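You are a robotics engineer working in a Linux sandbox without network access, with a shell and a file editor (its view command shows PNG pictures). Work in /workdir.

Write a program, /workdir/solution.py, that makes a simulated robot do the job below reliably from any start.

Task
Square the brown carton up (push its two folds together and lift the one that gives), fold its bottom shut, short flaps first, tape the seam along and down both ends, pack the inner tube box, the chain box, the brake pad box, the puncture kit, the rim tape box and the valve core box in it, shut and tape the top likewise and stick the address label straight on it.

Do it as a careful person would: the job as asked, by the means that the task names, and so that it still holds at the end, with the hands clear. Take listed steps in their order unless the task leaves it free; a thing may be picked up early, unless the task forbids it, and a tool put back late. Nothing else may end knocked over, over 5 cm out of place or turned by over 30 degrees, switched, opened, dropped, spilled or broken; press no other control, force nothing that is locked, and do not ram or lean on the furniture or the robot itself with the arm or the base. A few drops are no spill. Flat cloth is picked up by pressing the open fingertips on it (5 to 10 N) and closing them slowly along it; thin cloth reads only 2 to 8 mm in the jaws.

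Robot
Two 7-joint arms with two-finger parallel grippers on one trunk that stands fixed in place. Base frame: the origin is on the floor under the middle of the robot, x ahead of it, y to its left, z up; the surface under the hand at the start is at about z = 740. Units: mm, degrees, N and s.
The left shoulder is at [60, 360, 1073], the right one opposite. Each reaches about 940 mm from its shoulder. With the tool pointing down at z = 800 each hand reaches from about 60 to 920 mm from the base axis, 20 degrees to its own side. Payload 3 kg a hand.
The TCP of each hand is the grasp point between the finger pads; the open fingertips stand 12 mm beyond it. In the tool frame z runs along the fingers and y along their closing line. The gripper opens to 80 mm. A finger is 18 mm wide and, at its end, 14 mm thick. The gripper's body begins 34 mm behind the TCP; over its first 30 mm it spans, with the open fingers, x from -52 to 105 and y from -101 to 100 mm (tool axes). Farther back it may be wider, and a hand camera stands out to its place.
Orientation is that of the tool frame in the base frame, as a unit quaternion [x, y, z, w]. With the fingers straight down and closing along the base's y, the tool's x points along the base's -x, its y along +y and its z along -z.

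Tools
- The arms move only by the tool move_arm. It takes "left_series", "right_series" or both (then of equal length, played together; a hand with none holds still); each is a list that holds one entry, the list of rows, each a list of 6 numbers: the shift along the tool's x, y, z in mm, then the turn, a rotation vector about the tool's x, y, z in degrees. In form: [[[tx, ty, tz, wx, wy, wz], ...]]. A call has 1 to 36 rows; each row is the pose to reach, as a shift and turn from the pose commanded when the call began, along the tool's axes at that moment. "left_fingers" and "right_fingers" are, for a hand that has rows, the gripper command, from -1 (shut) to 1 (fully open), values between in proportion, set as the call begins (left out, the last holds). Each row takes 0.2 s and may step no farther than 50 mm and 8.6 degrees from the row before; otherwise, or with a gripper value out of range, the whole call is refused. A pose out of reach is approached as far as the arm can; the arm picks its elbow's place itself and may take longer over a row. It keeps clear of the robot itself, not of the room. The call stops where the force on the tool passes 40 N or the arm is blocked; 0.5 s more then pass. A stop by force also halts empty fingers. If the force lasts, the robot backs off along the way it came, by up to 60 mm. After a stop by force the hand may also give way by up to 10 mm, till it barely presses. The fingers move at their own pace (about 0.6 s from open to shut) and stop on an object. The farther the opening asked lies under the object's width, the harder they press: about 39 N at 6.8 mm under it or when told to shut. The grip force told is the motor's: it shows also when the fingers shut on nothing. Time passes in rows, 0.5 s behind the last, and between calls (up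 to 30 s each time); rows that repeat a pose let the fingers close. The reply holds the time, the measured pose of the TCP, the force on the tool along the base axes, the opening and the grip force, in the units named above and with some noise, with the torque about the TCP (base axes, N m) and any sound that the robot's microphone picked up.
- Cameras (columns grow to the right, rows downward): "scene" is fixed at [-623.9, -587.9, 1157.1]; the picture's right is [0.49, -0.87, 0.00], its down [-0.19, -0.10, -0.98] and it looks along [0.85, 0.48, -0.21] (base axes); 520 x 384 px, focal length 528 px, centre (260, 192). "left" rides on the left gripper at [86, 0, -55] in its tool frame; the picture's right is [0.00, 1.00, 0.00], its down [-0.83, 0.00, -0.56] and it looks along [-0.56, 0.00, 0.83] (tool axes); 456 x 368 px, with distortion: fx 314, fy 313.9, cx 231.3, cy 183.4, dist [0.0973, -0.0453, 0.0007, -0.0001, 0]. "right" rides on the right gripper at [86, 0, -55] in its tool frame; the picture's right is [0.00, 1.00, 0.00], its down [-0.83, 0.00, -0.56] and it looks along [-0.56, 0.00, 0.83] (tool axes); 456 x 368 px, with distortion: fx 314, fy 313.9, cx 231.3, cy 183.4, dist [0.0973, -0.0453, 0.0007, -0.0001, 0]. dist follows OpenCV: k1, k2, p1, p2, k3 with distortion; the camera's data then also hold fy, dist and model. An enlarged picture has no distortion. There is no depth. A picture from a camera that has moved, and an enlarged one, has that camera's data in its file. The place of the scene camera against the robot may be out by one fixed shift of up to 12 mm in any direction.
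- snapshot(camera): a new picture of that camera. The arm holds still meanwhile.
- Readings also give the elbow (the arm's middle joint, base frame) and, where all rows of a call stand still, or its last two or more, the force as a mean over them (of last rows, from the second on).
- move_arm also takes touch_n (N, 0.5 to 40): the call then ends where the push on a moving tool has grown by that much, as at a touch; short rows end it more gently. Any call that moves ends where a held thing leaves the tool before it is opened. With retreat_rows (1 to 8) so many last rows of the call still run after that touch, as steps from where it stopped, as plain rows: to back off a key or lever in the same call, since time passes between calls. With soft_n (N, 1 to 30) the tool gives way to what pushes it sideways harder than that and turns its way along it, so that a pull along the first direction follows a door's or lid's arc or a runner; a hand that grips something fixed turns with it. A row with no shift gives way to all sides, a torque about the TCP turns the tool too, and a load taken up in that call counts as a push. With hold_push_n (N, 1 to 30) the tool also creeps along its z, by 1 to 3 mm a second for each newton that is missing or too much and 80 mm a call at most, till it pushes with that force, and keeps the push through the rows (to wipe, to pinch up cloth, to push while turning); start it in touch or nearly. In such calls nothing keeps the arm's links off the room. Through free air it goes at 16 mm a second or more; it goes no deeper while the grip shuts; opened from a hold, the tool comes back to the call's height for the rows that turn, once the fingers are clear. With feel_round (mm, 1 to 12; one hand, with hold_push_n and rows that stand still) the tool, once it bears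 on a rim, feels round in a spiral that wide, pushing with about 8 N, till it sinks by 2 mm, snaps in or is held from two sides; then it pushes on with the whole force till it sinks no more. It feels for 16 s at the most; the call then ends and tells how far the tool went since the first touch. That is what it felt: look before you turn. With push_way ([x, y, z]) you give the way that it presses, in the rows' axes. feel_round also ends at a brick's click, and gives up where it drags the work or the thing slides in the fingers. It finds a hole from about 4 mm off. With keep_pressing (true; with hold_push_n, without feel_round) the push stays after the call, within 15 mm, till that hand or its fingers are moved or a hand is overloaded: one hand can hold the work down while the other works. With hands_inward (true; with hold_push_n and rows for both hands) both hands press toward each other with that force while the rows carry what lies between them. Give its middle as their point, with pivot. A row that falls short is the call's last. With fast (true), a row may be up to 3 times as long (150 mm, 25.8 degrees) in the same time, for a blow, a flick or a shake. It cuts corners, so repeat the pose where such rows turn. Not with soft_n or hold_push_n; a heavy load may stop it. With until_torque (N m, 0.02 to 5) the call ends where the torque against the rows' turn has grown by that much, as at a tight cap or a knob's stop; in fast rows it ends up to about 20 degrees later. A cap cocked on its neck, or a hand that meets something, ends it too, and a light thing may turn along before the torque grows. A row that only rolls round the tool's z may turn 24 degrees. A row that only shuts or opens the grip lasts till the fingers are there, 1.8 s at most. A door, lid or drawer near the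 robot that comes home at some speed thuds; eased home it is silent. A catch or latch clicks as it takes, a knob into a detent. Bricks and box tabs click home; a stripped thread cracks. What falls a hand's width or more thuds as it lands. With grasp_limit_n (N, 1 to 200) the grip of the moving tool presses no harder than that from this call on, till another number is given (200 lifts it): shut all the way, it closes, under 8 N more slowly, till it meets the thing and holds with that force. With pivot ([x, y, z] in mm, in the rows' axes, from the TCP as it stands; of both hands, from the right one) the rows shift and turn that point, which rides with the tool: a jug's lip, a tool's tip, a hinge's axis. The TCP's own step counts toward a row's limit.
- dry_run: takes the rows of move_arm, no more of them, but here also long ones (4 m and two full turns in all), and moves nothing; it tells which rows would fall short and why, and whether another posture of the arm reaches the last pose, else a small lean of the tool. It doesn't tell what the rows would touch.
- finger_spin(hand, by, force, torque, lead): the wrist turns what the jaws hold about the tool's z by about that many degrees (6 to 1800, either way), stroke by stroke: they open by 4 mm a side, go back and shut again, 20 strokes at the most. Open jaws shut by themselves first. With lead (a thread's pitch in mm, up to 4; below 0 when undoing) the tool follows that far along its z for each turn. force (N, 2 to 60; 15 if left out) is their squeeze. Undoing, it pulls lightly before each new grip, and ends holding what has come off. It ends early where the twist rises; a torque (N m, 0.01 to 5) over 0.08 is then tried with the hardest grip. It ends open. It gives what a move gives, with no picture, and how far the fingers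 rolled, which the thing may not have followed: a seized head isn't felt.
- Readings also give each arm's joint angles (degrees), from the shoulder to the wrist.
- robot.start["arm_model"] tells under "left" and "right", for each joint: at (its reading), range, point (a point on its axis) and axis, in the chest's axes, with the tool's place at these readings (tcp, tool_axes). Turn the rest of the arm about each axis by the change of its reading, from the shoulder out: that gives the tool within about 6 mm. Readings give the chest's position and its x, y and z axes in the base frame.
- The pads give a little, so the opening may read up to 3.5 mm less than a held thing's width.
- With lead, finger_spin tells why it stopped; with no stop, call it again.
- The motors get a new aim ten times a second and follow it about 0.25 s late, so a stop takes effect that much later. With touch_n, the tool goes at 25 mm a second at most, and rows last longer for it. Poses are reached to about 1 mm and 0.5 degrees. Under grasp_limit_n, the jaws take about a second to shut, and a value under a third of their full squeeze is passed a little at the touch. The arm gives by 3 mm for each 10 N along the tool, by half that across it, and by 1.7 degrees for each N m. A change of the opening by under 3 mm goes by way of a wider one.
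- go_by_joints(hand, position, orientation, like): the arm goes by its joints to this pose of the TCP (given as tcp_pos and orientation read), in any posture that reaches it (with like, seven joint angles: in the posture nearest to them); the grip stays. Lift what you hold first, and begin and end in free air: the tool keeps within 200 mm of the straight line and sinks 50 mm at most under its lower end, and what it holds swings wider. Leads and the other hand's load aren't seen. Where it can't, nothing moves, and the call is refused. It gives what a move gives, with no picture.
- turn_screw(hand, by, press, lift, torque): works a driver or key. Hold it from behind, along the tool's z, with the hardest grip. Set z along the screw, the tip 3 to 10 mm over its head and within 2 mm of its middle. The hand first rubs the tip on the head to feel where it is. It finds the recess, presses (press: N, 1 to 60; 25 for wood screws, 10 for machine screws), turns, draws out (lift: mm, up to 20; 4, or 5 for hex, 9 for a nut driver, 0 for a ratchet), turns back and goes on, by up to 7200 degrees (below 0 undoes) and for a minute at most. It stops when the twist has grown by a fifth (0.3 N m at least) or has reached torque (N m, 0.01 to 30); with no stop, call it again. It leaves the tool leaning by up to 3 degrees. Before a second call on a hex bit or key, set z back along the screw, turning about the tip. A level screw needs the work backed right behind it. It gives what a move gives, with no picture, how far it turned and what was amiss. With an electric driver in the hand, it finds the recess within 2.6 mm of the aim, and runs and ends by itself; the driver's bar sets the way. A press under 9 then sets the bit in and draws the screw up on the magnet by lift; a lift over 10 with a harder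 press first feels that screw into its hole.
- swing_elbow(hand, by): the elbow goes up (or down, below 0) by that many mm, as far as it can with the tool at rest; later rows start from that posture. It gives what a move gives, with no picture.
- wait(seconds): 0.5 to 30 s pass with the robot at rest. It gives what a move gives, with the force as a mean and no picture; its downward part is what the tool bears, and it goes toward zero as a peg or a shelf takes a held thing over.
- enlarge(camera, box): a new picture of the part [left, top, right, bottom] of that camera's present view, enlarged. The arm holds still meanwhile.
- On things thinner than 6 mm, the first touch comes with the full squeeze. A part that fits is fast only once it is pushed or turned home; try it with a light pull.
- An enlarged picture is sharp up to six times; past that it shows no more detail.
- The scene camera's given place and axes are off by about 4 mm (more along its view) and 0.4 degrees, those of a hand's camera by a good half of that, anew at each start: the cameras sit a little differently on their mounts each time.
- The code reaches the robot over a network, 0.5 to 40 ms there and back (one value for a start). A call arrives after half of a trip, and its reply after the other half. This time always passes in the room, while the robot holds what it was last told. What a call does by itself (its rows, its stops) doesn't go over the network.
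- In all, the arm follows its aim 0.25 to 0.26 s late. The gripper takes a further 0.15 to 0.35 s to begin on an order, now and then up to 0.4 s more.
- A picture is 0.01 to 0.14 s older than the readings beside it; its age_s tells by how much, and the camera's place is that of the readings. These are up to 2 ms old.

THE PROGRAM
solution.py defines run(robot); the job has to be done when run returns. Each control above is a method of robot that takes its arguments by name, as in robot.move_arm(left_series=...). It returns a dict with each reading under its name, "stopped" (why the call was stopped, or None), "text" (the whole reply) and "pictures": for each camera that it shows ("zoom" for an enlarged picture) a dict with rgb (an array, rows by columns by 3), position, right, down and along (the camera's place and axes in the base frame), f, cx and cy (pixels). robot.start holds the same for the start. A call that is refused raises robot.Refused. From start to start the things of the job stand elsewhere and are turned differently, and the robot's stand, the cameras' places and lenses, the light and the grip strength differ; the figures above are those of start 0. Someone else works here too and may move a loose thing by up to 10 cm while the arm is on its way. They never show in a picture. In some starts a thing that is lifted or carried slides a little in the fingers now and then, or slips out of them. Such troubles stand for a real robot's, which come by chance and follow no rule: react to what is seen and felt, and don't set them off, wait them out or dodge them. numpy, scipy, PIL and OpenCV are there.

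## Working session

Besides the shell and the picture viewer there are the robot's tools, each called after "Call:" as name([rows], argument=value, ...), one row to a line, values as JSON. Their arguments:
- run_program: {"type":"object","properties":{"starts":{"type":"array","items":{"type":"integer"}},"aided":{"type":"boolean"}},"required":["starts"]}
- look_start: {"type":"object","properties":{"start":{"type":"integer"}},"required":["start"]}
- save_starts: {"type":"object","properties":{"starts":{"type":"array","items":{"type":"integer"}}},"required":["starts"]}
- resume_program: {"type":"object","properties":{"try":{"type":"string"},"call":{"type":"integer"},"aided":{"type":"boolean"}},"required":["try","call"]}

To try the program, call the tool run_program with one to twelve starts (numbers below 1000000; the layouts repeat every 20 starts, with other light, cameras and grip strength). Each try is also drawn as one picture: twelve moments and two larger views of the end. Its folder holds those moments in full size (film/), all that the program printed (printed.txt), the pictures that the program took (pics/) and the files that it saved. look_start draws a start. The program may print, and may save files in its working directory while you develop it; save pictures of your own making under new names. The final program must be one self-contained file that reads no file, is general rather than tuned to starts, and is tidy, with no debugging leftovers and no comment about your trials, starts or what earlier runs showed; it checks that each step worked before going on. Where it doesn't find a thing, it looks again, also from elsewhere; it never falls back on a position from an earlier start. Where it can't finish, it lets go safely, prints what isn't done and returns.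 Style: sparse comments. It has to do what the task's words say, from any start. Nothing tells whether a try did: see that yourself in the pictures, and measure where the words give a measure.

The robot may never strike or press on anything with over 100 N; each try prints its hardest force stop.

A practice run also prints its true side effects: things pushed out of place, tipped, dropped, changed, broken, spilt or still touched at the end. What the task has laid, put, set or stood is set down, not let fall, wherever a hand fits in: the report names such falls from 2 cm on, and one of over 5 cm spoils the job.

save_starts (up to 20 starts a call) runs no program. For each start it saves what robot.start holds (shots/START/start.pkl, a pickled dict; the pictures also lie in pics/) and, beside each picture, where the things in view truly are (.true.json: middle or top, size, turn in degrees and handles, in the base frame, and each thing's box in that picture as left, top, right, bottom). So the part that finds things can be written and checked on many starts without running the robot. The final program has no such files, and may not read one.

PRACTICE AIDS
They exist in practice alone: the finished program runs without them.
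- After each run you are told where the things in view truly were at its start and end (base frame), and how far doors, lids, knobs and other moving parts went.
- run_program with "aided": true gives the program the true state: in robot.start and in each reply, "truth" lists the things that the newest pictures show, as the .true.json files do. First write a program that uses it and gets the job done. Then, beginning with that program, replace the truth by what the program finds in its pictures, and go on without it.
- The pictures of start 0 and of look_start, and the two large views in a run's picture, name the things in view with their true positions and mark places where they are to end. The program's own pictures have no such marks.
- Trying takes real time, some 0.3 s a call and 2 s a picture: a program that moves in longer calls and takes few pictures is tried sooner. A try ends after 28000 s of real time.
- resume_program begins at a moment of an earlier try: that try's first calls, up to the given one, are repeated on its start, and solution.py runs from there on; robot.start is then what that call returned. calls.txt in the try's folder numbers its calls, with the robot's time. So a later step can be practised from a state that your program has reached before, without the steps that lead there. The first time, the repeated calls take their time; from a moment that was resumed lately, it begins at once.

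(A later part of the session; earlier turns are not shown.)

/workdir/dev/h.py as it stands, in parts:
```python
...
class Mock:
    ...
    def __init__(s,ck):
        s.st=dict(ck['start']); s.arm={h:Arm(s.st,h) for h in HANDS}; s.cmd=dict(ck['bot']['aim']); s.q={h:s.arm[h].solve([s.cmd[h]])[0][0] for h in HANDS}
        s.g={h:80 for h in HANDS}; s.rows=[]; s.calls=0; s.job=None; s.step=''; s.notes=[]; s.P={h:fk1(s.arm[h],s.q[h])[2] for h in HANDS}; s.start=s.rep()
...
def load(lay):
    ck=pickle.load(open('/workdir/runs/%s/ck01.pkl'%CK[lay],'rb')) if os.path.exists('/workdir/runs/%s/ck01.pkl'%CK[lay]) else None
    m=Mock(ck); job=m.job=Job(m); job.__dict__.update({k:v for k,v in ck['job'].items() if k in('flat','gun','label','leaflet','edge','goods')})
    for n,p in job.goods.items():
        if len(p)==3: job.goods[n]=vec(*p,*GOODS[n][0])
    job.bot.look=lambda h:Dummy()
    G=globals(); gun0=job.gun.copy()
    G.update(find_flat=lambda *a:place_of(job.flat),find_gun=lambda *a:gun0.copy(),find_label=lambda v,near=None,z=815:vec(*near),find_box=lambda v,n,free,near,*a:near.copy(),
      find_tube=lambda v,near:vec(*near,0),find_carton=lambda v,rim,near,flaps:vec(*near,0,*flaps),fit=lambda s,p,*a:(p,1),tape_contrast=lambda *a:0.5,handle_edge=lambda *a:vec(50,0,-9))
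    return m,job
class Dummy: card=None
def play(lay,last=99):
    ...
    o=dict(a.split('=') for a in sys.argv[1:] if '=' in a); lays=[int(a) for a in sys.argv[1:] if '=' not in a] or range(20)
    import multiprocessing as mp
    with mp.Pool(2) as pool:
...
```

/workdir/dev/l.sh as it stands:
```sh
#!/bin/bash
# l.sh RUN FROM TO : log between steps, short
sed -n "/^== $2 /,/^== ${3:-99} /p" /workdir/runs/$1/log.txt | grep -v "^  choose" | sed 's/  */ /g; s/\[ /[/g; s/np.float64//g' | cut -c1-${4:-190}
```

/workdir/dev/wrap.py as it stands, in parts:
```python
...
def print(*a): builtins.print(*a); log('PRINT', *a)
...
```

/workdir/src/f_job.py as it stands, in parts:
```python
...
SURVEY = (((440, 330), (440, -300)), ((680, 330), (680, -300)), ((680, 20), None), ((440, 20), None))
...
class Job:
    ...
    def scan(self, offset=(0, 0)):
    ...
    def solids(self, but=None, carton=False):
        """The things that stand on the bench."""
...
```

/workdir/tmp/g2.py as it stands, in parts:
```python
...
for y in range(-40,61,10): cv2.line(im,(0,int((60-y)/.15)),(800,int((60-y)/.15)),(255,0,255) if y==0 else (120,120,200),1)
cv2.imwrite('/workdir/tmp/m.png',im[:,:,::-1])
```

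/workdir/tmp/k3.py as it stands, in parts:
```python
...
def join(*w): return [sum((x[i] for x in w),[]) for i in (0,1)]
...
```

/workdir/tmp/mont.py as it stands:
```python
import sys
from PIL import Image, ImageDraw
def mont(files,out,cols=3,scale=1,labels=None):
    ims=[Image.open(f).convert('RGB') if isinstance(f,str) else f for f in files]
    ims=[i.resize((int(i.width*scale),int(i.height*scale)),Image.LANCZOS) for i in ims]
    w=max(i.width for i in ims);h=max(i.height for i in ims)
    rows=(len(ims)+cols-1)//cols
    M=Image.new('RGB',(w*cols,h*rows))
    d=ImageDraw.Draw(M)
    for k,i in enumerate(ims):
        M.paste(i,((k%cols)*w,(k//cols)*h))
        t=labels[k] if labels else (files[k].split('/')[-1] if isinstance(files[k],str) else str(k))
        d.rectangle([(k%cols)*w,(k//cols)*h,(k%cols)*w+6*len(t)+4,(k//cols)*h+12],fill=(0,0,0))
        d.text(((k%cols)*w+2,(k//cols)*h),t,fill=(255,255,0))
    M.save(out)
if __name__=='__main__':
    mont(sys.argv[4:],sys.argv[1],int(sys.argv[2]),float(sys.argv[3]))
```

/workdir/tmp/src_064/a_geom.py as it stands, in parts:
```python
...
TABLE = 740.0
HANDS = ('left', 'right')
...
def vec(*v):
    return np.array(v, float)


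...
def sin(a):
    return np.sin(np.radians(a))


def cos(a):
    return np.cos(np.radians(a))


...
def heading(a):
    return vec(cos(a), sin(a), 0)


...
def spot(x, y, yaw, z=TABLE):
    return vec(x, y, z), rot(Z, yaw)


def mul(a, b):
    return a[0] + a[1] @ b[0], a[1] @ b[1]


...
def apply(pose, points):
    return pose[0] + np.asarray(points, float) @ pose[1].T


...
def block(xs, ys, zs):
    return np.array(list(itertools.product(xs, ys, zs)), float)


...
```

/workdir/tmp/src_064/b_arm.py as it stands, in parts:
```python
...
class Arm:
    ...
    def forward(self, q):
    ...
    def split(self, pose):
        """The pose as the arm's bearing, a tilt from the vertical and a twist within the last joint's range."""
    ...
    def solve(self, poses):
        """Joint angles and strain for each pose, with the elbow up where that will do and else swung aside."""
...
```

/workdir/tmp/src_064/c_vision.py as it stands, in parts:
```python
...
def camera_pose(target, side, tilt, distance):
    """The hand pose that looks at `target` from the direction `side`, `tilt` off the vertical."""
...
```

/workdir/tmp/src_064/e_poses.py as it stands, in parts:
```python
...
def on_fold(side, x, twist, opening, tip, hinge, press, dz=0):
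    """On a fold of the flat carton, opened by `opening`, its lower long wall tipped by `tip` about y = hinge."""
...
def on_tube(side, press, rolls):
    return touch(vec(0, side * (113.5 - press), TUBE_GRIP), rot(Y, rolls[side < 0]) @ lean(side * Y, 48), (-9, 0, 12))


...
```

```bash
cd /workdir; sed -i "s/    import multiprocessing as mp/    if len(lays)==1: print(report(lays[0],int(o.get('last',99)))); sys.exit()\n    import multiprocessing as mp/" dev/h.py; for sc in 1000 300; do SC=$sc V=1 python3 dev/h.py 1 last=5 | cut -c1-200 | awk 'NR<=45' | sed 's/  */ /g' | grep -E "square|stand" | cut -c1-150 | head -16; done
```

```text
 1 square/look_around/travel l [ 521 81 1036] [38, 0, -7, 124, 2, 55, -60] r [ 521 -249 1036] [15, -10, -2, 136, 2, 54, -78]
 2 square/travel l [511 103 882] [38, 13, -8, 134, 3, 34, -47] r [ 569 -239 887] [14, 13, -2, 132, 16, 37, -77]
 3 square/travel l [511 103 814] [37, 22, -7, 133, 6, 25, -49] r [ 569 -239 823] [13, 21, -1, 131, 19, 29, -80]
 4 square l [506 121 763] [35, 29, -5, 134, 8, 18, -52] r [ 574 -258 771] [10, 29, 1, 129, 21, 24, -85]
 5 square l [506 121 755] [34, 30, -5, 133, 8, 17, -52] r [ 574 -258 763] [10, 30, 1, 129, 22, 23, -85]
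 6 square l [510 108 755] [35, 31, -5, 131, 8, 18, -51] r [ 571 -244 763] [11, 30, 1, 129, 22, 23, -84]
 7 square l [545 -16 880] [29, 23, 9, 124, 29, 19, -63] r [ 608 -233 921] [4, 22, -3, 115, 49, 68, -45]
 8 square l [554 -45 891] [-4, 34, 48, 120, 74, 4, -116] r [ 598 -197 933] [4, 21, -1, 116, 54, 70, -45]
 9 square l [541 -2 775] [-8, 50, 47, 113, 109, 2, -165] r [ 595 -186 917] [19, 15, -4, 123, 26, 45, -21]
 10 square l [539 7 765] [-9, 54, 51, 112, 100, -7, -158] r [ 603 -215 924] [18, 15, -6, 123, 22, 46, -20]
 11 square l [539 7 865] [-25, 64, 75, 110, 105, -30, -171] r [ 619 -271 966] [15, 12, -9, 119, 20, 53, -23]
 12 square/see_tube/look_around/travel l [526 13 938] [-13, 42, 58, 99, 154, -33, -209] r [ 601 -278 999] [14, 6, -9, 122, 15, 55, -36]
 13 GO square/see_tube/look_around/travel/go left [34, 2, 0, 100, 2, 76, -56]
 14 GO square/see_tube/look_around/travel/go right [6, -15, 0, 120, 2, 75, -84]
 15 square/see_tube/look_around/travel l [ 537 28 1114] [34, 3, 0, 108, 2, 67, -56] r [ 537 -302 1114] [6, -14, 0, 127, 2, 66, -84]
 16 stand_up/clamp/travel l [495 4 968] [32, 6, 10, 132, 138, 13, -179] r [ 577 -278 968] [4, 8, -10, 130, 64, 64, -165]
 1 square/look_around/travel l [ 521 81 1036] [38, 0, -7, 124, 2, 55, -60] r [ 521 -249 1036] [15, -10, -2, 136, 2, 54, -78]
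 2 square/travel l [511 103 882] [38, 13, -8, 134, 3, 34, -47] r [ 569 -239 887] [14, 13, -2, 132, 16, 37, -77]
 3 square/travel l [511 103 814] [37, 22, -7, 133, 6, 25, -49] r [ 569 -239 823] [13, 21, -1, 131, 19, 29, -80]
 4 square l [506 121 763] [35, 29, -5, 134, 8, 18, -52] r [ 574 -258 771] [10, 29, 1, 129, 21, 24, -85]
 5 square l [506 121 755] [34, 30, -5, 133, 8, 17, -52] r [ 574 -258 763] [10, 30, 1, 129, 22, 23, -85]
 6 square l [510 108 755] [35, 31, -5, 131, 8, 18, -51] r [ 571 -244 763] [11, 30, 1, 129, 22, 23, -84]
 7 square l [545 -16 880] [29, 23, 9, 124, 29, 19, -63] r [ 608 -233 921] [4, 22, -3, 115, 49, 68, -45]
 8 square l [554 -45 891] [-4, 34, 48, 120, 74, 4, -116] r [ 598 -197 933] [4, 21, -1, 116, 54, 70, -45]
 9 square l [541 -2 775] [-8, 50, 47, 113, 109, 2, -165] r [ 595 -186 917] [19, 15, -4, 123, 26, 45, -21]
 10 square l [539 7 765] [-9, 54, 50, 112, 100, -7, -158] r [ 603 -215 924] [18, 15, -6, 123, 22, 46, -20]
 11 square l [539 7 865] [-25, 64, 76, 111, 105, -30, -171] r [ 619 -271 966] [15, 12, -9, 119, 20, 53, -23]
 12 square/see_tube/look_around/travel l [534 12 945] [-13, 42, 58, 98, 154, -33, -209] r [ 601 -278 999] [14, 6, -9, 122, 15, 55, -36]
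 13 GO square/see_tube/look_around/travel/go left [34, 2, 0, 100, 2, 76, -56]
 14 GO square/see_tube/look_around/travel/go right [6, -15, 0, 120, 2, 75, -84]
 15 square/see_tube/look_around/travel l [ 537 28 1114] [34, 3, 0, 108, 2, 67, -56] r [ 537 -302 1114] [6, -14, 0, 127, 2, 66, -84]
 16 stand_up/clamp/travel l [495 4 968] [32, 6, 10, 132, 138, 12, -179] r [ 577 -278 968] [4, 8, -10, 130, 64, 64, -165]
```

```bash
cd /workdir; python3 - <<'EOF'
s=open('dev/h.py').read()
s=s.replace("s.cmd=dict(ck['bot']['aim']);","s.cmd={h:camera_pose(vec(*xy,TABLE),-X,14,495) for h,xy in zip(HANDS,SURVEY[0])};")
s=s.replace("    return m,job\nclass Dummy","    job.scan(); m.rows=[]\n    return m,job\nclass Dummy")
open('dev/h.py','w').write(s)
EOF
V=1 python3 dev/h.py 1 last=6 | cut -c1-200 | sed 's/  */ /g' | cut -c1-150 | awk 'NR<=64' | sed 's/see_carton\/look_around\///; s/travel/tr/' | grep -v "clamp l\|set_down"
```

```text
 1 scan/tr l [ 382 330 1139] [4, -29, 0, 135, 1, 94, 4] r [ 382 -300 1139] [9, -28, 0, 134, 3, 94, 8]
 2 scan/tr l [ 548 330 1121] [4, -7, 0, 117, 0, 79, 3] r [ 548 -300 1121] [8, -6, -1, 116, 1, 79, 6]
 3 scan/tr l [ 548 20 1121] [20, 12, 15, 95, 2, 81, 34]
 4 scan/tr l [ 382 20 1139] [22, -7, 18, 115, 15, 88, 37]
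 5 square/look_around/tr l [ 521 81 1036] [19, 0, 11, 124, 2, 55, -60] r [ 521 -249 1036] [16, -10, -3, 136, 2, 54, -78]
 6 square/tr l [511 103 882] [21, 13, 9, 134, -3, 34, -42] r [ 569 -239 887] [15, 13, -3, 132, 16, 37, -77]
 7 square/tr l [511 103 814] [22, 22, 7, 133, -6, 25, -40] r [ 569 -239 823] [14, 21, -1, 131, 20, 29, -81]
 8 square l [506 121 763] [22, 29, 5, 134, -8, 18, -40] r [ 574 -258 771] [11, 29, 0, 129, 22, 24, -86]
 9 square l [506 121 755] [22, 30, 5, 133, -8, 17, -40] r [ 574 -258 763] [11, 30, 0, 129, 23, 23, -86]
 10 square l [510 108 755] [23, 31, 5, 131, -8, 18, -39] r [ 571 -244 763] [12, 30, 1, 129, 23, 23, -85]
 11 square l [545 -16 880] [14, 24, 23, 125, 14, 17, -52] r [ 608 -233 921] [5, 22, -4, 115, 49, 68, -45]
 12 square l [554 -45 891] [-17, 43, 59, 127, 28, -5, -79] r [ 598 -197 933] [5, 21, -2, 116, 54, 70, -45]
 13 square l [541 -2 775] [-22, 63, 56, 128, 20, -16, -91] r [ 595 -186 917] [20, 15, -5, 123, 26, 45, -21]
 14 square l [539 7 765] [-15, 56, 50, 128, 25, -13, -88] r [ 603 -215 924] [19, 15, -7, 123, 22, 46, -20]
 15 square l [539 7 865] [-20, 39, 57, 133, 30, -4, -82] r [ 619 -271 966] [16, 12, -10, 119, 20, 53, -23]
 16 square/see_tube/look_around/tr l [ 536 31 1114] [-9, 4, 44, 109, -2, 67, -54] r [ 537 -304 1116] [17, -14, -10, 127, -1, 66, -83]
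 17 GO square/see_tube/look_around/unwind/go left [34, 3, 0, 108, 2, 67, -56]
 18 stand_up/clamp/tr l [495 4 968] [32, 6, 9, 132, 138, 13, -179] r [ 577 -278 968] [15, 9, -21, 130, 65, 66, -165]
 19 stand_up/clamp/tr l [495 4 845] [34, 21, 4, 130, 154, 25, -199] r [ 577 -278 845] [13, 25, -18, 127, 76, 64, -180]
 21 stand_up l [585 33 956] [8, 37, 8, 97, 62, 89, -64] r [ 612 -219 956] [10, 47, -18, 80, 54, 120, -76]
 25 stand_up/tr l [ 572 69 1144] [22, 4, 7, 103, 1, 72, -61] r [ 572 -261 1144] [31, -8, -20, 116, -1, 71, -78]
 26 GO stand_up/unwind/go right [10, -7, 0, 116, 2, 71, -80]
 27 fold_shorts/start_at/tr l [ 553 89 1046] [22, 0, 4, 124, 17, 48, 21] r [ 591 -281 1046] [6, 0, -2, 123, 18, 59, -11]
 28 fold_shorts/start_at/tr l [553 89 962] [22, 7, 5, 129, 20, 37, 17] r [ 591 -281 962] [6, 7, -1, 127, 21, 48, -15]
 29 fold_shorts/sweep l [557 47 890] [31, 20, 1, 122, 7, 35, 32] r [ 587 -239 890] [14, 14, -2, 130, 9, 36, -1]
 30 fold_shorts/sweep l [560 21 921] [26, 17, 7, 122, 18, 33, 24] r [ 584 -213 921] [11, 11, 2, 129, 23, 40, -10]
 31 fold_shorts/tr l [ 572 69 1144] [22, 4, 7, 103, 1, 72, -61] r [ 572 -261 1144] [11, -7, 0, 116, 2, 71, -80]
 32 to_station/carry/clamp/tr l [ 557 47 1034] [22, 5, 8, 121, 16, 47, -64] r [ 587 -239 1034] [11, 1, -2, 124, 18, 56, -97]
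 33 to_station/carry/clamp/tr l [557 47 908] [22, 17, 9, 125, 19, 30, -69] r [ 587 -239 908] [11, 13, -1, 129, 24, 40, -104]
 35 to_station/carry l [631 14 915] [15, 36, 16, 91, 4, 62, -123] r [ 417 -110 915] [16, -7, 20, 159, 3, 12, 4]
 39 to_station/tr l [ 524 117 1144] [15, -7, 11, 116, 3, 70, -65] r [ 524 -213 1144] [24, -13, -6, 123, 0, 70, -72]
 40 fold_longs/start_at/tr l [ 468 49 1035] [23, -12, 14, 146, 35, 23, -51] r [ 580 -145 1035] [24, 9, -10, 113, 31, 69, -120]
 41 fold_longs/start_at/tr l [468 49 973] [27, -4, 14, 147, 45, 14, -61] r [ 580 -145 973] [24, 14, -10, 116, 33, 63, -124]
 42 fold_longs l [506 -17 935] [28, 12, 15, 135, 37, 9, -53] r [542 -79 935] [29, 15, -6, 121, 37, 54, -122]
 43 fold_longs/sweep l [506 -17 932] [27, 12, 16, 135, 37, 8, -54] r [542 -79 932] [29, 15, -6, 121, 37, 54, -122]
 44 fold_longs/sweep l [483 24 981] [26, -1, 14, 142, 38, 15, -55] r [ 565 -120 981] [26, 12, -8, 118, 33, 62, -121]
 45 fold_longs/tr l [ 524 117 1144] [17, -7, 9, 116, 3, 70, -64] r [ 524 -213 1144] [25, -14, -7, 123, 0, 70, -72]
 46 tape/take_gun/close_in/hover/tr r [ 506 -345 1039] [9, -15, -4, 140, -11, 56, 9]
 47 tape/take_gun/close_in/hover/tr r [ 506 -345 882] [8, 3, -5, 147, -15, 31, 14]
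 48 tape/take_gun/close_in/hover/tr r [ 506 -345 882] [8, 3, -5, 147, -15, 31, 14]
 49 tape/take_gun/pick/tr r [ 506 -345 817] [8, 14, -6, 146, -19, 21, 18]
 50 tape/take_gun/pick r [ 506 -345 772] [9, 22, -8, 145, -21, 14, 21]
 51 tape/take_gun/pick r [ 506 -345 772] [9, 22, -8, 145, -21, 14, 21]
 52 tape/take_gun r [ 506 -345 1072] [4, 19, 1, 95, -6, 121, -1]
 53 tape/hold_flaps/tr l [ 472 -78 1032] [28, 12, 20, 110, -5, 59, -100]
 54 tape/hold_flaps/tr l [ 472 -78 1013] [28, 13, 19, 111, -5, 56, -100]
 55 tape/hold_flaps l [472 -78 976] [29, 16, 19, 114, -6, 52, -99]
 56 tape/hold_flaps l [472 -78 965] [29, 17, 19, 114, -7, 50, -99]
 57 tape/hold_flaps l [472 -78 955] [29, 17, 19, 114, -7, 49, -98]
 58 tape/hold_flaps l [472 -78 944] [29, 18, 19, 115, -8, 48, -98]
 59 tape/hold_flaps l [472 -78 931] [29, 20, 18, 115, -8, 46, -98]
 60 tape/hold_flaps l [472 -78 927] [29, 20, 18, 115, -9, 46, -97]
 61 tape/lay_tape r [ 710 -24 1164] [5, 51, 9, 54, 78, 107, 74]
 62 tape/lay_tape/go r [ 683 42 1131] [10, 49, 10, 62, 78, 100, 69]
 63 tape/lay_tape/go r [ 677 38 1058] [10, 52, 9, 66, 77, 100, 62]
 64 tape/lay_tape/go r [ 667 32 1058] [10, 49, 9, 70, 77, 99, 60]
```

```bash
cd /workdir; cp -r src tmp/src_067; time python3 dev/h.py > tmp/h0.txt 2>&1; cut -c1-420 tmp/h0.txt | head -120
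```

```text
L0 flat[388 145   8] edge 297 2[452, 72, 96]:1 4[476, 72, 30]:2 7[476, 72, 78]:0 7[428, 24, 90]:1 17[476, 120, 24]:3 rows 2287 41s
    1 llim4 4 square/travel; 1 lq6 -4 square; 1 lroom -0 square; 1 rq6 7 square; 6 hh -0 tape/lay_ta; 8 llim4 4 splay/travel; 8 lq6 7 splay/sweep; 17 rq6 5 to_sta/carry; 17 rlim1 0 to_sta/travel; 18 llim4 3 fold_long; 18 lq6 -3 fold_l/sweep; 19 hh -0 tape/lay_ta
L1 flat[500 -12  16] edge 298 2[572, -96, 96]:1 4[524, -48, 30]:1 7[524, -48, 78]:0 7[476, -96, 90]:1 17[476, 96, 30]:6 rows 2284 39s
    1 rroom -8 square; 1 lq6 -18 square; 2 lq6 4 stand_/travel; 6 hh -0 tape/lay_ta; 12 flap 3 pack/pick; 17 rq6 2 to_sta/carry; 17 rlim1 0 to_sta/travel; 18 llim4 0 fold_long; 18 lq6 8 fold_long; 19 hh -0 tape/lay_ta; 20 llim4 6 stick_/travel
L2 flat[421  99   0] edge 246 2[428, 24, 96]:0 4[452, 120, 18]:4 7[452, 120, 78]:0 7[380, 0, 90]:5 17[476, 120, 24]:3 rows 2346 38s
    1 lq6 2 square; 1 rq6 2 square; 6 hh -0 tape/lay_ta; 6 rlim4 6 tape/go; 8 llim4 5 splay/travel; 14 llim4 3 pack/travel; 16 llim4 6 fold_s/travel; 16 rlim4 6 fold_s/travel; 17 rq6 3 to_sta/carry; 17 rlim1 0 to_sta/travel; 18 llim4 4 fold_long; 19 hh -0 tape/lay_ta
L3 flat[480 198   3] edge 346 2[478, 96, 80]:1 4[502, 96, 24]:2 7[502, 96, 78]:0 7[478, 96, 90]:0 17[502, 96, 24]:2 rows 2298 38s
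    1 lroom 4 square; 6 hh -0 tape/lay_ta; 6 rroom 4 tape/put; 8 llim4 5 splay/travel; 8 lq6 1 splay/sweep; 13 flap 3 pack/pick; 17 rq6 5 to_sta/carry; 19 hh -0 tape/lay_ta; 19 rroom 4 tape/put
L4 flat[404 205   8] edge 248 2[380, 144, 72]:1 4[452, 144, 18]:3 7[452, 144, 78]:0 7[404, 72, 90]:4 17[476, 120, 24]:3 rows 2340 40s
    1 llim4 3 square/travel; 1 lq6 -5 square; 2 llim4 0 stand_/travel; 2 lq6 -32 stand_/clamp; 6 hh -0 tape/lay_ta; 8 llim4 3 splay/travel; 8 lq6 4 splay/sweep; 9 llim7 1 pack/travel; 9 flap -2 pack/pick; 17 rq6 8 to_sta/carry; 17 rlim1 2 to_sta/travel; 18 llim4 2 fold_long; 18 lq6 -3 fold_l/sweep; 19 hh -0 tape/lay_ta
L5 flat[618  45 -95] edge 296  rows 110 3s
    1 lroom -14 square; 1 lq4 27 square
    SHORT square left [569.7   6.8 864.2] q[  21   79   22   27    6  128 -148]
    FAILED 1 the left hand fell short of a pose
L6 flat[521  51   0] edge 346 2[550, -96, 96]:0 4[526, -48, 30]:1 7[526, -48, 78]:0 7[478, -72, 78]:1 17[502, 96, 24]:4 rows 2306 38s
    1 lroom 3 square; 6 hh -0 tape/lay_ta; 12 flap -2 pack/pick; 17 rq6 2 to_sta/carry; 17 rlim1 0 to_sta/travel; 19 hh -0 tape/lay_ta
L7 flat[522  50   0] edge 344 2[524, -48, 96]:0 4[524, -48, 30]:1 7[524, -48, 78]:0 7[500, -72, 78]:0 17[500, 96, 24]:4 rows 2326 38s
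    6 hh -0 tape/lay_ta; 17 rq6 3 to_sta/carry; 17 rlim1 0 to_sta/travel; 19 hh -0 tape/lay_ta
L8 flat[574 199   0] edge 396 2[576, 96, 96]:0 4[528, 96, 18]:4 rows 449 12s
    6 rq4 26 tape/lay_ta
    SHORT tape/lay_tape right [ 613.3  -84.2 1103.8] q[  4  66  33  26  25 139  62]
    FAILED 6 the right hand fell short of a pose
L9 flat[547  36   2] edge 344 2[524, -48, 72]:1 4[524, -48, 30]:1 rows 445 11s
    1 lq6 7 square; 6 rq4 26 tape/lay_ta
    SHORT tape/lay_tape right [ 615.5 -207.3 1103.8] q[ -2  64  29  26  16 151  45]
    FAILED 6 the right hand fell short of a pose
L10 flat[518  91   3] edge 348 2[552, 0, 96]:0 4[504, 0, 30]:1 7[504, 0, 78]:0 7[504, 0, 90]:0 17[504, 96, 24]:3 rows 2285 35s
    1 rroom 3 square; 6 hh -0 tape/lay_ta; 13 flap 5 pack/pick; 17 rq6 5 to_sta/carry; 17 rlim1 0 to_sta/travel; 19 hh -0 tape/lay_ta
L11 flat[533  91   5] edge 394 2[526, -24, 80]:0 4[550, -24, 24]:2 rows 446 10s
    6 rq4 26 tape/lay_ta
    SHORT tape/lay_tape right [ 616.2 -231.8 1085.5] q[  8  60   1  26  15 152  22]
    FAILED 6 the right hand fell short of a pose
L12 flat[392  32  14] edge 250 2[452, -72, 96]:0 4[548, -96, 24]:3 7[428, -48, 78]:1 7[380, -24, 90]:5 17[476, 120, 30]:4 rows 2344 40s
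    1 lq6 -1 square; 1 rroom -8 square; 2 lq6 -33 stand_/travel; 6 rlim4 7 tape/travel; 6 hh -0 tape/lay_ta; 6 rq6 7 tape/put; 7 rlim4 3 turn_o/travel; 7 rq6 -10 turn_o/clamp; 8 llim4 5 splay/travel; 13 llim4 7 pack/travel; 13 flap -2 pack/pick; 14 llim4 7 pack/pick; 16 rlim4 5 fold_s/travel; 16 llim4 7 fold_s/travel; 17 rq6 3 to_sta/carry; 17 rlim1 0 to_sta/travel; 18 llim4 0 fold_long; 19 rq6 4 tape/pick; 19 hh -0 
    SHORT stand_up/clamp/travel left [431.4  47.6 968.2] q[129 -25 -94 163   0 -33 -65]
L13 flat[529 168  20] edge 302 2[572, 48, 96]:0 4[500, 48, 30]:1 7[500, 48, 78]:0 7[500, 48, 90]:0 17[476, 120, 24]:2 rows 2070 35s
    6 hh -0 tape/lay_ta; 10 flap 4 pack/pick; 17 rq6 6 to_sta/carry; 17 rlim1 0 to_sta/travel; 18 llim4 4 fold_long; 19 hh -0 tape/lay_ta
    REFUSED stick_label/take_label/go
    FAILED 20 no posture
L14 flat[422 -18  13] edge 296  rows 97 3s
    1 rroom 1 square; 1 lq6 -33 square
    SHORT square left [406.  -31.1 864.2] q[-31  64  66 151   0 -33 -75]
    FAILED 1 the left hand fell short of a pose
L15 flat[426  28  12] edge 298  rows 107 3s
    1 lq6 -33 square; 1 rroom -7 square
    SHORT square left [394.2 -25.2 864.2] q[-33  64  66 153   0 -33 -76]
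    FAILED 1 the left hand fell short of a pose
L16 flat[614  19  -3] edge 441 2[621, -48, 96]:1 4[573, -48, 18]:4 rows 446 11s
    1 rroom 3 square; 4 lq4 33 to_sta/travel; 6 rq4 27 tape/lay_ta
    SHORT tape/lay_tape right [ 630.8 -288.9 1080.8] q[  3  60   6  27   4 151  16]
    FAILED 6 the right hand fell short of a pose
L17 flat[494 112  -3] edge 298 2[500, 48, 96]:0 4[500, 48, 30]:1 7[500, 48, 78]:0 7[452, 0, 90]:1 17[476, 120, 24]:3 rows 2317 38s
    6 hh -0 tape/lay_ta; 11 llim7 2 pack/pick; 11 lq6 8 pack/pick; 17 rq6 5 to_sta/carry; 17 rlim1 0 to_sta/travel; 18 llim4 3 fold_long; 19 hh -0 tape/lay_ta
L18 flat[604 204  11] edge 394 2[622, 96, 96]:0 4[526, 96, 18]:4 rows 438 12s
    1 rroom -3 square; 6 rq4 27 tape/lay_ta
    SHORT tape/lay_tape right [ 599.6 -134.9 1080.8] q[ 13  61  16  27   7 148  30]
    FAILED 6 the right hand fell short of a pose
L19 flat[465  -9  16] edge 294 2[500, -96, 96]:0 4[476, -24, 30]:4 7[476, -24, 78]:0 7[404, -96, 90]:2 17[476, 120, 30]:4 rows 2311 37s
    1 rroom -1 square; 1 lq6 -23 square; 2 lq6 5 stand_/travel; 6 hh -0 tape/lay_ta; 7 rq6 -8 turn_o/clamp; 8 llim7 3 splay/sweep; 13 flap 3 pack/pick; 14 lq6 7 pack/pick; 17 rq6 1 to_sta/carry; 17 rlim1 0 to_sta/travel; 18 llim4 0 fold_long; 19 hh -0 tape/lay_ta; 20 llim4 7 stick_/travel
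real	4m33.984s
user	8m19.641s
sys	0m1.384s
```

```bash
cd /workdir; dev/l.sh 067_start24 8 9 330 | head -20; echo; dev/l.sh 067_start33 20 99 330 | grep -v find_ | head -40 | cut -c1-260
```

```text
== 8 open the top flaps (call 218, 358s)
 219 move 364s l [339 75 959] F[0.2 -0.5 -0.3] g26 [9, -27, 46, 166, -8, 18, 60] r [460 76 961] F[-0.6 0.4 -0.4] g26 [34, 26, 9, 98, 14, 76, -142] 
 221 move 364s l [338 74 908] F[0.9 0.6 2.7] g26 r [461 74 910] F[-1.6 0.3 1. ] g26 
 222 move 368s l [270 76 829] F[-1.1 0.3 4.9] g27 [-43, -11, 98, 167, -29, 3, 84] r [530 76 835] F[-0.6 0.4 5.8] g26 [36, 40, 6, 95, 8, 57, -144] 
 223 move 370s l [280 77 891] F[0.6 0.7 -0.8] g26 r [520 76 892] F[-0.6 -0.6 -0.3] g26 
 224 move 374s l [400 170 958] F[0.2 -0.3 0.5] g26 [67, -28, -48, 163, 10, 28, -78] r [399 -19 959] F[0.1 -0.2 0.2] g26 [36, -6, 8, 148, 49, 26, -88] 
 226 move 375s l [401 170 899] F[1.4 -0.3 1.3] g26 r [399 -20 899] F[-0.8 0.9 1.4] g26 
 227 move 377s l [401 194 899] F[-1.6 -2.1 2.5] g26 [75, -19, -57, 164, 15, 20, -86] r [399 -45 900] F[0.1 1.5 1.7] g26 [37, 1, 7, 150, 49, 21, -91] stopped in row 5 (left hand): the force on the tool passed its limit at 40 N (the readings are from after the stop); the commanded pose is now the mea
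PRINT open the top flaps: stopped in row 5 (left hand): the force on the tool passed its limit at 40 N (the readings are from after the stop); the commanded pose is now the measured one
 228 move 378s r [400 -55 984] F[-0.6 -0.2 0.3] g26 
 229 move 380s l [401 203 985] F[0.3 0.4 -0.4] g26 
 230 move 382s l [399 239 1107] F[-0.8 -0.4 -0.2] g80 r [398 -91 1106] F[-0.3 -0.4 -0.5] g80 
 231 go_b 384s l [401 240 1106] F[0.4 0.1 0.1] g80 [19, -36, 0, 147, 2, 68, -72] 
 233 find_carton [402. 98.7 89.2 -0. -19.7 -14.9 -63.1 -55.4] err [-1.6 -1.7] -0.8 | C[477.0, 96.0, 792.0] y-90.0 t90 btf=-63.6 bw=90.1 ftf=-59.8 ltf=-7.1 lw=89.9 rtf=-5.5 rw=89.9 2.1s
 234 move 391s l [341 100 960] F[0.2 -0.7 0. ] g26 [3, -35, 56, 169, 19, 17, 38] r [463 101 960] F[0.3 -0.3 -0.4] g26 [28, 30, 18, 93, 10, 78, -138] 
 236 move 393s l [341 101 906] F[-0.2 -0.2 0.4] g26 r [462 100 909] F[0.4 0.1 0.3] g26 
 237 move 396s l [271 101 831] F[0.4 1.6 5.1] g26 [-31, -14, 94, 172, 9, 0, 54] r [531 100 833] F[-0.8 1. 6.3] g26 [30, 43, 14, 91, 0, 58, -138] 
 238 move 398s l [280 101 891] F[0.8 0.2 0.4] g26 r [521 100 891] F[-0.5 -0.3 -0.1] g26 
 239 move 402s l [404 196 959] F[-0.1 0. 0.8] g26 [41, -23, -23, 162, 31, 34, -97] r [402 2 958] F[0.4 -1.1 -0.8] g26 [30, -3, 16, 145, 49, 26, -86] 
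 241 move 404s l [403 195 899] F[-0.5 1. 0.3] g26 r [401 4 898] F[-0.4 0.6 0. ] g26 

== 20 stick the label on (call 541, 880s)
 542 move 885s r [404 -354 984] F[-0.1 0.1 0.6] g80 [22, -25, -22, 155, -10, 58, 10] 
 544 go_b 889s r [375 -371 914] F[-0.9 -0.2 -0.3] g80 [58, -76, -84, 161, 120, -24, -71] 
 545 move 891s r [389 -353 825] F[0.2 -1.1 0.2] g44 
 546 move 893s r [389 -353 825] F[-1.8 1.1 0.4] g24 T[2 -3 -2] 
 547 move 894s r [391 -354 831] F[-0.1 -0.3 0.3] g14 
 548 move 895s r [394 -355 839] F[0.6 -0.1 0.4] g8 
 549 move 896s r [402 -356 851] F[-0.5 -0.3 0.3] g8 
 550 move 897s r [404 -356 853] F[-0.1 -0.2 -0.5] g0 
 551 move 902s r [435 -361 1042] F[0.4 -0.4 -0.5] g0 [69, -72, -66, 146, 135, -33, -66] 
 552 move 906s l [400 297 986] F[0.9 0.5 0. ] g9 [20, -38, -21, 174, 68, 30, -115] 
 553 move 906s l [401 296 953] F[-0.1 -0.1 -0.4] g9 
 554 move 911s r [478 120 948] F[-0.1 -0.3 0.3] g0 [163, -71, -97, 99, 129, -27, -73] 
 555 move 916s r [444 97 881] F[0.2 0. 0. ] g0 [161, -72, -102, 107, 127, -23, -70] 
 556 move 918s l [489 160 878] F[0.7 0.5 -0.2] g9 
 557 move 920s l [488 160 860] F[-0.1 0.2 4.1] g9 
 558 move 922s r [443 97 880] F[0. 0.2 0.1] g26 
 559 move 925s r [459 36 883] F[-0.2 -0.2 -0.1] g26 [151, -75, -99, 111, 129, -27, -76] 
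 560 move 928s l [489 160 922] F[0.1 0.4 0.2] g9 r [457 34 1032] F[0.2 0.1 0.1] g26 
== 21 press the label down (call 560, 928s)
 561 move 929s l [489 207 984] F[-0.4 0.1 0.5] g80 [37, -15, -20, 154, 92, 26, -125] r [456 33 1032] F[0.3 -0.8 1.2] g80 [149, -55, -96, 105, 163, -33, -94] 
 561 TEXT right hand out of reach, approached as far as the arm can: row 3 (row 3: joint 5, 6 at its end (1 is at the shoulder); short by 45.0 mm and 1.0 degrees)
 562 go_b 932s l [450 315 1146] F[-0.1 -0.5 0.2] g80 [6, -30, 0, 138, 2, 72, -85] 
 563 go_b 937s r [451 -16 1146] F[-1.3 0.4 0.2] g80 [44, -8, -2, 117, 1, 70, -49] 
 564 move 938s l [450 313 1087] F[0.4 -0.4 0.2] g80 r [449 -15 1086] F[-1.4 -0.6 0.8] g80 
 567 move 942s l [505 147 957] F[-0.4 0.1 0.1] g9 [11, 0, 15, 137, 0, 43, -32] r [428 -402 1080] F[0.6 0.4 0.4] g10 [6, -33, -11, 148, -6, 64, 0] 
 568 move 943s l [503 147 898] F[0.1 -0.5 -0.1] g9 r [428 -401 1080] F[-0.8 -0.6 0.5] g10 
 569 move 945s l [505 148 857] F[-2.3 0.8 11.7] g10 
 570 move 946s l [505 148 867] F[0.2 -0.2 0.1] g9 
 571 move 948s l [475 128 857] F[-4.2 3.4 12.9] g9 
 572 move 949s l [474 129 868] F[0.4 0.1 -0.1] g9 
 573 move 951s l [445 109 858] F[-0.8 0.5 0. ] g9 [16, 9, 17, 145, -6, 26, -20] r [428 -401 1080] F[-0.6 0. 0.1] g10 [6, -32, -11, 148, -7, 64, 0] stopped in row 8 (left hand): the force on the tool passed its limit at 40 N (the readings are from after the sto
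PRINT press the label down: stopped in row 8 (left hand): the force on the tool passed its limit at 40 N (the readings are from after the stop); the commanded pose is now the measured one
 574 move 952s r [428 -403 1100] F[-0.8 0. -0.4] g10 
 575 move 954s l [444 108 986] F[1.1 -0.5 -0.1] g9 
 576 move 958s l [451 314 1104] F[-0.3 0.6 0.4] g80 [11, -29, -5, 143, -1, 66, -83] r [450 -13 1107] F[0. 0.4 -0.1] g80 [37, -6, 4, 121, 2, 64, -50] 
 579 move 960s l [447 318 1088] F[-0.1 -0.2 -0.1] g80 r [449 -12 1086] F[0.4 0. -0.6] g80 
 582 move 964s l [505 146 958] F[0.8 0.8 -0.1] g9 [16, 0, 10, 136, 0, 44, -35] r [428 -401 1079] F[-0.3 -0.1 0.5] g10 [6, -32, -11, 148, -6, 64, -1] 
 583 move 966s l [507 144 899] F[-0.4 -0.8 -0.4] g9 r [428 -401 1078] F[0.1 0.7 -0.5] g10 
 584 move 967s l [506 146 857] F[-3.1 2.1 11.2] g9 
```

```bash
cd /workdir; dev/l.sh 067_start33 18 19 330 | head -14; dev/l.sh 067_start21 18 19 330 | head -16; python3 - <<'EOF'
import pickle
s=pickle.load(open('/workdir/shots/2/start.pkl','rb'))
m=s['arm_model']['left']; print(m['at']); print(m['point']); print(m['tcp'])
EOF
```

```text
== 18 fold the long top flaps (call 400, 655s)
 401 move 658s l [455 168 959] F[0.8 0. 0.2] g80 r [546 -33 961] F[0.5 -0.4 0.1] g59 
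 403 move 660s l [455 168 894] F[-0.1 0.8 -0.1] g80 r [545 -31 858] F[0.2 -0.6 1.1] g59 
 404 move 661s l [455 168 851] F[-0.9 0.2 2.4] g80 
 405 move 667s r [492 89 859] F[1.8 -3.6 5.7] g60 [37, 28, 6, 115, 44, 36, -108] 
 406 move 669s l [410 276 863] F[0. -0.1 0.3] g60 
 407 move 675s l [461 158 861] F[-1.9 3.6 5.6] g60 [133, -22, -106, 155, 48, -3, -92] 
 408 move 676s l [461 157 861] F[-1.2 -0.4 4.8] g60 [133, -22, -106, 155, 47, -3, -92] r [492 90 862] F[-0.7 -2.1 4.6] g60 [37, 28, 6, 115, 43, 36, -107] stopped in row 2 (left hand): the force on the tool passed its limit at 40 N (the readings are from after the stop); the commanded pose is now the mea
PRINT fold the long top flaps: stopped in row 2 (left hand): the force on the tool passed its limit at 40 N (the readings are from after the stop); the commanded pose is now the measured one
 409 move 678s r [495 80 984] F[-0.5 -0.6 -0.3] g60 
 410 move 680s l [458 167 985] F[0.5 0.4 0.2] g60 
 411 move 684s l [476 287 1105] F[0.6 0.2 0.6] g80 r [476 -42 1106] F[-0.1 -1.4 0.3] g80 
 412 go_b 685s l [476 288 1106] F[-0.4 0.4 -0.2] g80 [10, -24, -1, 138, 2, 65, -81] 
 414 find_carton [477.3 119.4 25.6 1.6 66.6 74.1 33.9 40.2] err [-2.9 -2.2] 1.6 | C[507.0, 51.0, 792.0] y-156.0 t90 btf=36.9 bw=90.2 ftf=40.8 ltf=86.2 lw=89.8 rtf=85.9 rw=89.8 1.6s
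== 18 fold the long top flaps (call 327, 522s)
 328 move 526s l [453 141 960] F[-0.3 -0.2 0.3] g80 r [564 -50 960] F[-0.2 -0.1 -0.1] g60 
 330 move 528s l [454 141 896] F[0.4 0. -0.2] g80 r [564 -49 855] F[-0.3 0.2 -0.8] g60 
 331 move 529s l [454 141 852] F[1.1 0.2 0.6] g80 
 332 move 535s r [498 66 860] F[0.7 -4.1 6.3] g60 [34, 28, 6, 115, 41, 40, -113] 
 333 move 538s l [393 249 858] F[-0.2 1.6 0. ] g60 [72, -7, -49, 163, 95, 11, -131] 
 334 move 544s l [456 135 880] F[-2.1 3.1 1.8] g60 [140, -33, -103, 138, 114, -19, -152] 
 334 TEXT left hand out of reach, approached as far as the arm can: row 22 (row 22: the arm would meet the other arm; short by 7.0 mm and 0.0 degrees)
PRINT fold the long top flaps: the left hand fell short of a pose
 335 move 546s r [501 60 984] F[0.6 -0.4 0. ] g60 
 336 move 548s l [451 143 985] F[0.2 -0.3 -0.4] g60 
 337 move 550s l [426 217 994] F[0.4 0.4 0. ] g80 r [529 -22 1005] F[1. -0.8 -1.2] g80 
 337 TEXT left hand out of reach, approached as far as the arm can: row 4 (row 4: joint 5, 6, 7 at its end (1 is at the shoulder); short by 15.0 mm and 3.0 degrees)
 338 go_b 555s l [477 264 1166] F[-0.3 0.3 0.4] g80 [13, -24, -1, 130, 2, 74, -78] 
 339 go_b 556s r [477 -66 1167] F[-0.4 -0.3 0.2] g80 [31, -10, 3, 116, 2, 73, -56] 
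 340 move 558s l [478 263 1107] F[-0.2 -0.3 0.5] g80 r [478 -66 1104] F[0.6 0.6 0.4] g80 
[-1.91, -37.2, 3.88, 165.29, 2.98, 51.89, -0.63]
[[60.0, 360.0, 0.0], [60.0, 360.0, 0.0], [-131.0, 353.6, 251.7], [-65.3, 350.3, 301.5], [287.8, 350.0, 129.3], [287.8, 350.0, 129.3], [375.7, 351.0, 22.3]]
[375.7, 351.0, -77.7]
```

```bash
cd /workdir; cat > tmp/a1.py <<'EOF'
exec(open('/workdir/dev/h.py').read().split("if __name__")[0])
m,job=load(1)
def canon(arm,poses):
    seeds=np.array([(arm.sense*b,0,0,120,0,60,arm.sense*(b-t)) for b,_,t in map(arm.split,poses)])
    q=np.clip(seeds,arm.low+1,arm.high-1); goal,turn=np.array([p for p,_ in poses]),np.array([R for _,R in poses])
    for k in range(40):
        p,R,points,axes=arm.forward(q)
        error=np.hstack([(goal-p)/300,Rotation.from_matrix(turn@R.transpose(0,2,1)).as_rotvec()])
        J=np.concatenate([np.cross(axes,p[:,None]-points)/300,axes],2).transpose(0,2,1); J[:,:,2]=0
        step=(J.transpose(0,2,1)@np.linalg.solve(J@J.transpose(0,2,1)+1e-3*np.eye(6),error[...,None]))[...,0]
        step*=0.35/np.maximum(np.abs(step).max(1,keepdims=True),0.35); q=np.clip(q+np.degrees(step),arm.low-50,arm.high+50)
    w=q[:,5]*np.array([cos(q[:,4]),sin(q[:,4])]); return q,np.hypot(np.maximum(w[0],0),w[1]),300*np.linalg.norm(error,axis=1)
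if __name__=='__main__':
  cases=[(134,42),(140,34),(120,21),(101,8),(92,5)]
  for y in (-100,0,100):
    print('tube y',y)
    for x in (400,450,500,550,600):
      o=[]
      for yaw in (15,0,-15,-30,-45):
        f=spot(x,y,yaw); r=[]
        for h,side in zip(HANDS,(1,-1)):
            q,b,e=canon(job.bot.arm[h],[mul(f,on_fold(side,-10,0,a,t,-110,1)) for a,t in cases]+[mul(f,on_tube(side,-18,(-35,-35)))])
            r.append('%2.0f,%2.0f q4 %3.0f-%3.0f'%(b[:-1].min(),b[-1],q[:,3].min(),q[:,3].max()))
        o.append('%d: '%yaw+' '.join(r))
      print('  x',x,' | '.join(o))
EOF
python3 tmp/a1.py
```

```text
tube y -100
  x 400 15: 15, 2 q4 141-161 33,55 q4 152-157 | 0: 28,22 q4 138-151 27,48 q4 160-165 | -15: 36,38 q4 133-144 20,33 q4 164-174 | -30: 43,49 q4 124-134  8,17 q4 163-178 | -45: 52,58 q4 111-122  4,23 q4 160-185
  x 450 15: 18,10 q4 135-156 35,55 q4 143-149 | 0: 30,25 q4 132-144 29,47 q4 152-157 | -15: 37,40 q4 126-137 22,34 q4 156-166 | -30: 46,51 q4 115-126 11,13 q4 157-172 | -45: 56,60 q4 101-113  1,15 q4 152-175
  x 500 15: 21, 9 q4 129-142 38,55 q4 134-140 | 0: 31,27 q4 126-137 32,47 q4 143-149 | -15: 40,41 q4 118-129 24,34 q4 149-157 | -30: 50,52 q4 106-118 14,15 q4 150-164 | -45: 61,62 q4  89-103  3,17 q4 146-169
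  x 550 15: 23,12 q4 123-134 41,55 q4 124-130 | 0: 33,29 q4 119-129 34,47 q4 135-140 | -15: 42,43 q4 109-121 27,34 q4 140-149 | -30: 54,53 q4  95-108 17,17 q4 143-156 | -45: 67,65 q4  75- 91  5,10 q4 140-164
  x 600 15: 25,14 q4 116-126 44,56 q4 113-120 | 0: 35,30 q4 110-121 37,47 q4 125-132 | -15: 46,44 q4  99-112 30,34 q4 132-141 | -30: 59,55 q4  82- 97 19,18 q4 135-147 | -45: 76,69 q4  53- 77  8, 4 q4 133-157
tube y 0
  x 400 15: 22,15 q4 152-167 31,47 q4 147-152 | 0: 34,34 q4 148-161 23,34 q4 151-160 | -15: 39,47 q4 141-152 13,14 q4 152-167 | -30: 45,55 q4 131-141  1,11 q4 148-170 | -45: 53,62 q4 120-129  5,36 q4 161-175
  x 450 15: 25,18 q4 146-160 33,48 q4 139-144 | 0: 35,36 q4 141-153 26,36 q4 144-153 | -15: 40,48 q4 133-144 16,18 q4 147-160 | -30: 48,56 q4 123-132  5, 9 q4 144-167 | -45: 57,64 q4 110-119  2,29 q4 155-169
  x 500 15: 28,21 q4 139-152 36,49 q4 130-135 | 0: 35,37 q4 134-145 29,37 q4 137-145 | -15: 43,49 q4 125-135 20,21 q4 140-152 | -30: 51,57 q4 113-123  8, 0 q4 139-161 | -45: 62,67 q4  98-109  2,22 q4 145-163
  x 550 15: 29,23 q4 132-144 40,50 q4 121-127 | 0: 37,38 q4 126-137 33,38 q4 129-137 | -15: 45,50 q4 116-127 23,22 q4 133-144 | -30: 55,59 q4 102-114 11, 6 q4 133-155 | -45: 67,70 q4  85- 97  1,17 q4 126-151
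  x 600 15: 30,24 q4 125-136 44,50 q4 111-118 | 0: 38,39 q4 118-128 36,39 q4 120-128 | -15: 48,50 q4 106-118 26,24 q4 125-136 | -30: 60,61 q4  89-103 15,10 q4 126-148 | -45: 74,73 q4  67- 83  4,13 q4 122-143
tube y 100
  x 400 15: 31,34 q4 159-174 30,38 q4 136-144 | 0: 38,48 q4 153-165 20,21 q4 139-151 | -15: 42,55 q4 145-154  9, 2 q4 138-161 | -30: 47,60 q4 135-144  2,21 q4 145-162 | -45: 54,67 q4 124-134  1,41 q4 133-155
  x 450 15: 33,34 q4 152-166 33,40 q4 129-137 | 0: 38,47 q4 146-157 24,25 q4 134-144 | -15: 44,55 q4 137-146 12,10 q4 134-156 | -30: 50,61 q4 126-135  1,15 q4 128-152 | -45: 58,69 q4 114-125  1,35 q4 126-151
  x 500 15: 34,34 q4 145-157 37,41 q4 121-129 | 0: 39,47 q4 138-149 27,27 q4 127-137 | -15: 46,55 q4 128-138 16, 9 q4 128-142 | -30: 54,63 q4 116-125  5,10 q4 125-145 | -45: 63,72 q4 103-114  1,30 q4 135-151
  x 550 15: 34,34 q4 138-149 41,43 q4 112-121 | 0: 41,47 q4 130-140 31,29 q4 119-129 | -15: 49,55 q4 119-129 20,12 q4 122-134 | -30: 58,64 q4 105-115  8,10 q4 120-146 | -45: 68,75 q4  89-102  0,25 q4 128-145
  x 600 15: 35,34 q4 130-141 46,44 q4 102-112 | 0: 42,47 q4 121-132 35,30 q4 109-121 | -15: 52,56 q4 108-119 23,14 q4 115-126 | -30: 63,66 q4  92-104 11, 5 q4 115-140 | -45: 75,78 q4  72- 89  4,21 q4 120-137
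```

```bash
cd /workdir; cat > tmp/a2.py <<'EOF'
exec(open('/workdir/dev/h.py').read().split("if __name__")[0])
def canvas(job,extra=(),s=0.3):
    W,H=int(1250*s),int(760*s); im=np.full((H,W,3),255,np.uint8)
    def px(p): return np.round(np.column_stack([(620-p[:,1])*s,(950-p[:,0])*s])*16).astype(np.int32)
    def poly(p,col,f=False):
        h=cv2.convexHull(px(p))
        cv2.fillConvexPoly(im,h,col,cv2.LINE_AA,4) if f else cv2.polylines(im,[h],True,col,1,cv2.LINE_AA,4)
    poly(vec((job.edge,-620,0),(job.edge,620,0)),(0,0,0))
    for (c,R),half,r in job.solids():
        pts=apply((c,R),block(*[(-h,h) for h in half]))
        if half[1]>200: pts=pts[pts[:,2]<TABLE+400]; pts=pts[np.argsort(-pts[:,2])[-4:]]; poly(pts[pts[:,2]<TABLE+5],(0,150,0)); continue
        if r: pts=np.vstack([pts+r*heading(a) for a in range(0,360,20)])
        poly(pts,(120,120,200),True)
    poly(apply(job.flat,block((-127,127),(-260,110),(0,))),(160,100,30))
    poly(apply(job.flat,block((-50,50),(-260,110),(0,))),(160,100,30))
    for p,col in extra: poly(p,col)
    cv2.rectangle(im,(0,0),(W-1,H-1),(0,0,0),1)
    return im
def sheet(ims,cols=4):
    ims+=[ims[0]*0]*(-len(ims)%cols); cv2.imwrite('/workdir/tmp/m.png',np.vstack([np.hstack(ims[i:i+cols]) for i in range(0,len(ims),cols)])[:,:,::-1])
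if __name__=='__main__':
    ims=[]
    for l in range(20):
        m,job=load(l); im=canvas(job); cv2.putText(im,str(l),(4,16),0,0.55,(0,0,0),1); ims.append(im)
    sheet(ims)
EOF
python3 tmp/a2.py
```

```text
(no output)
```

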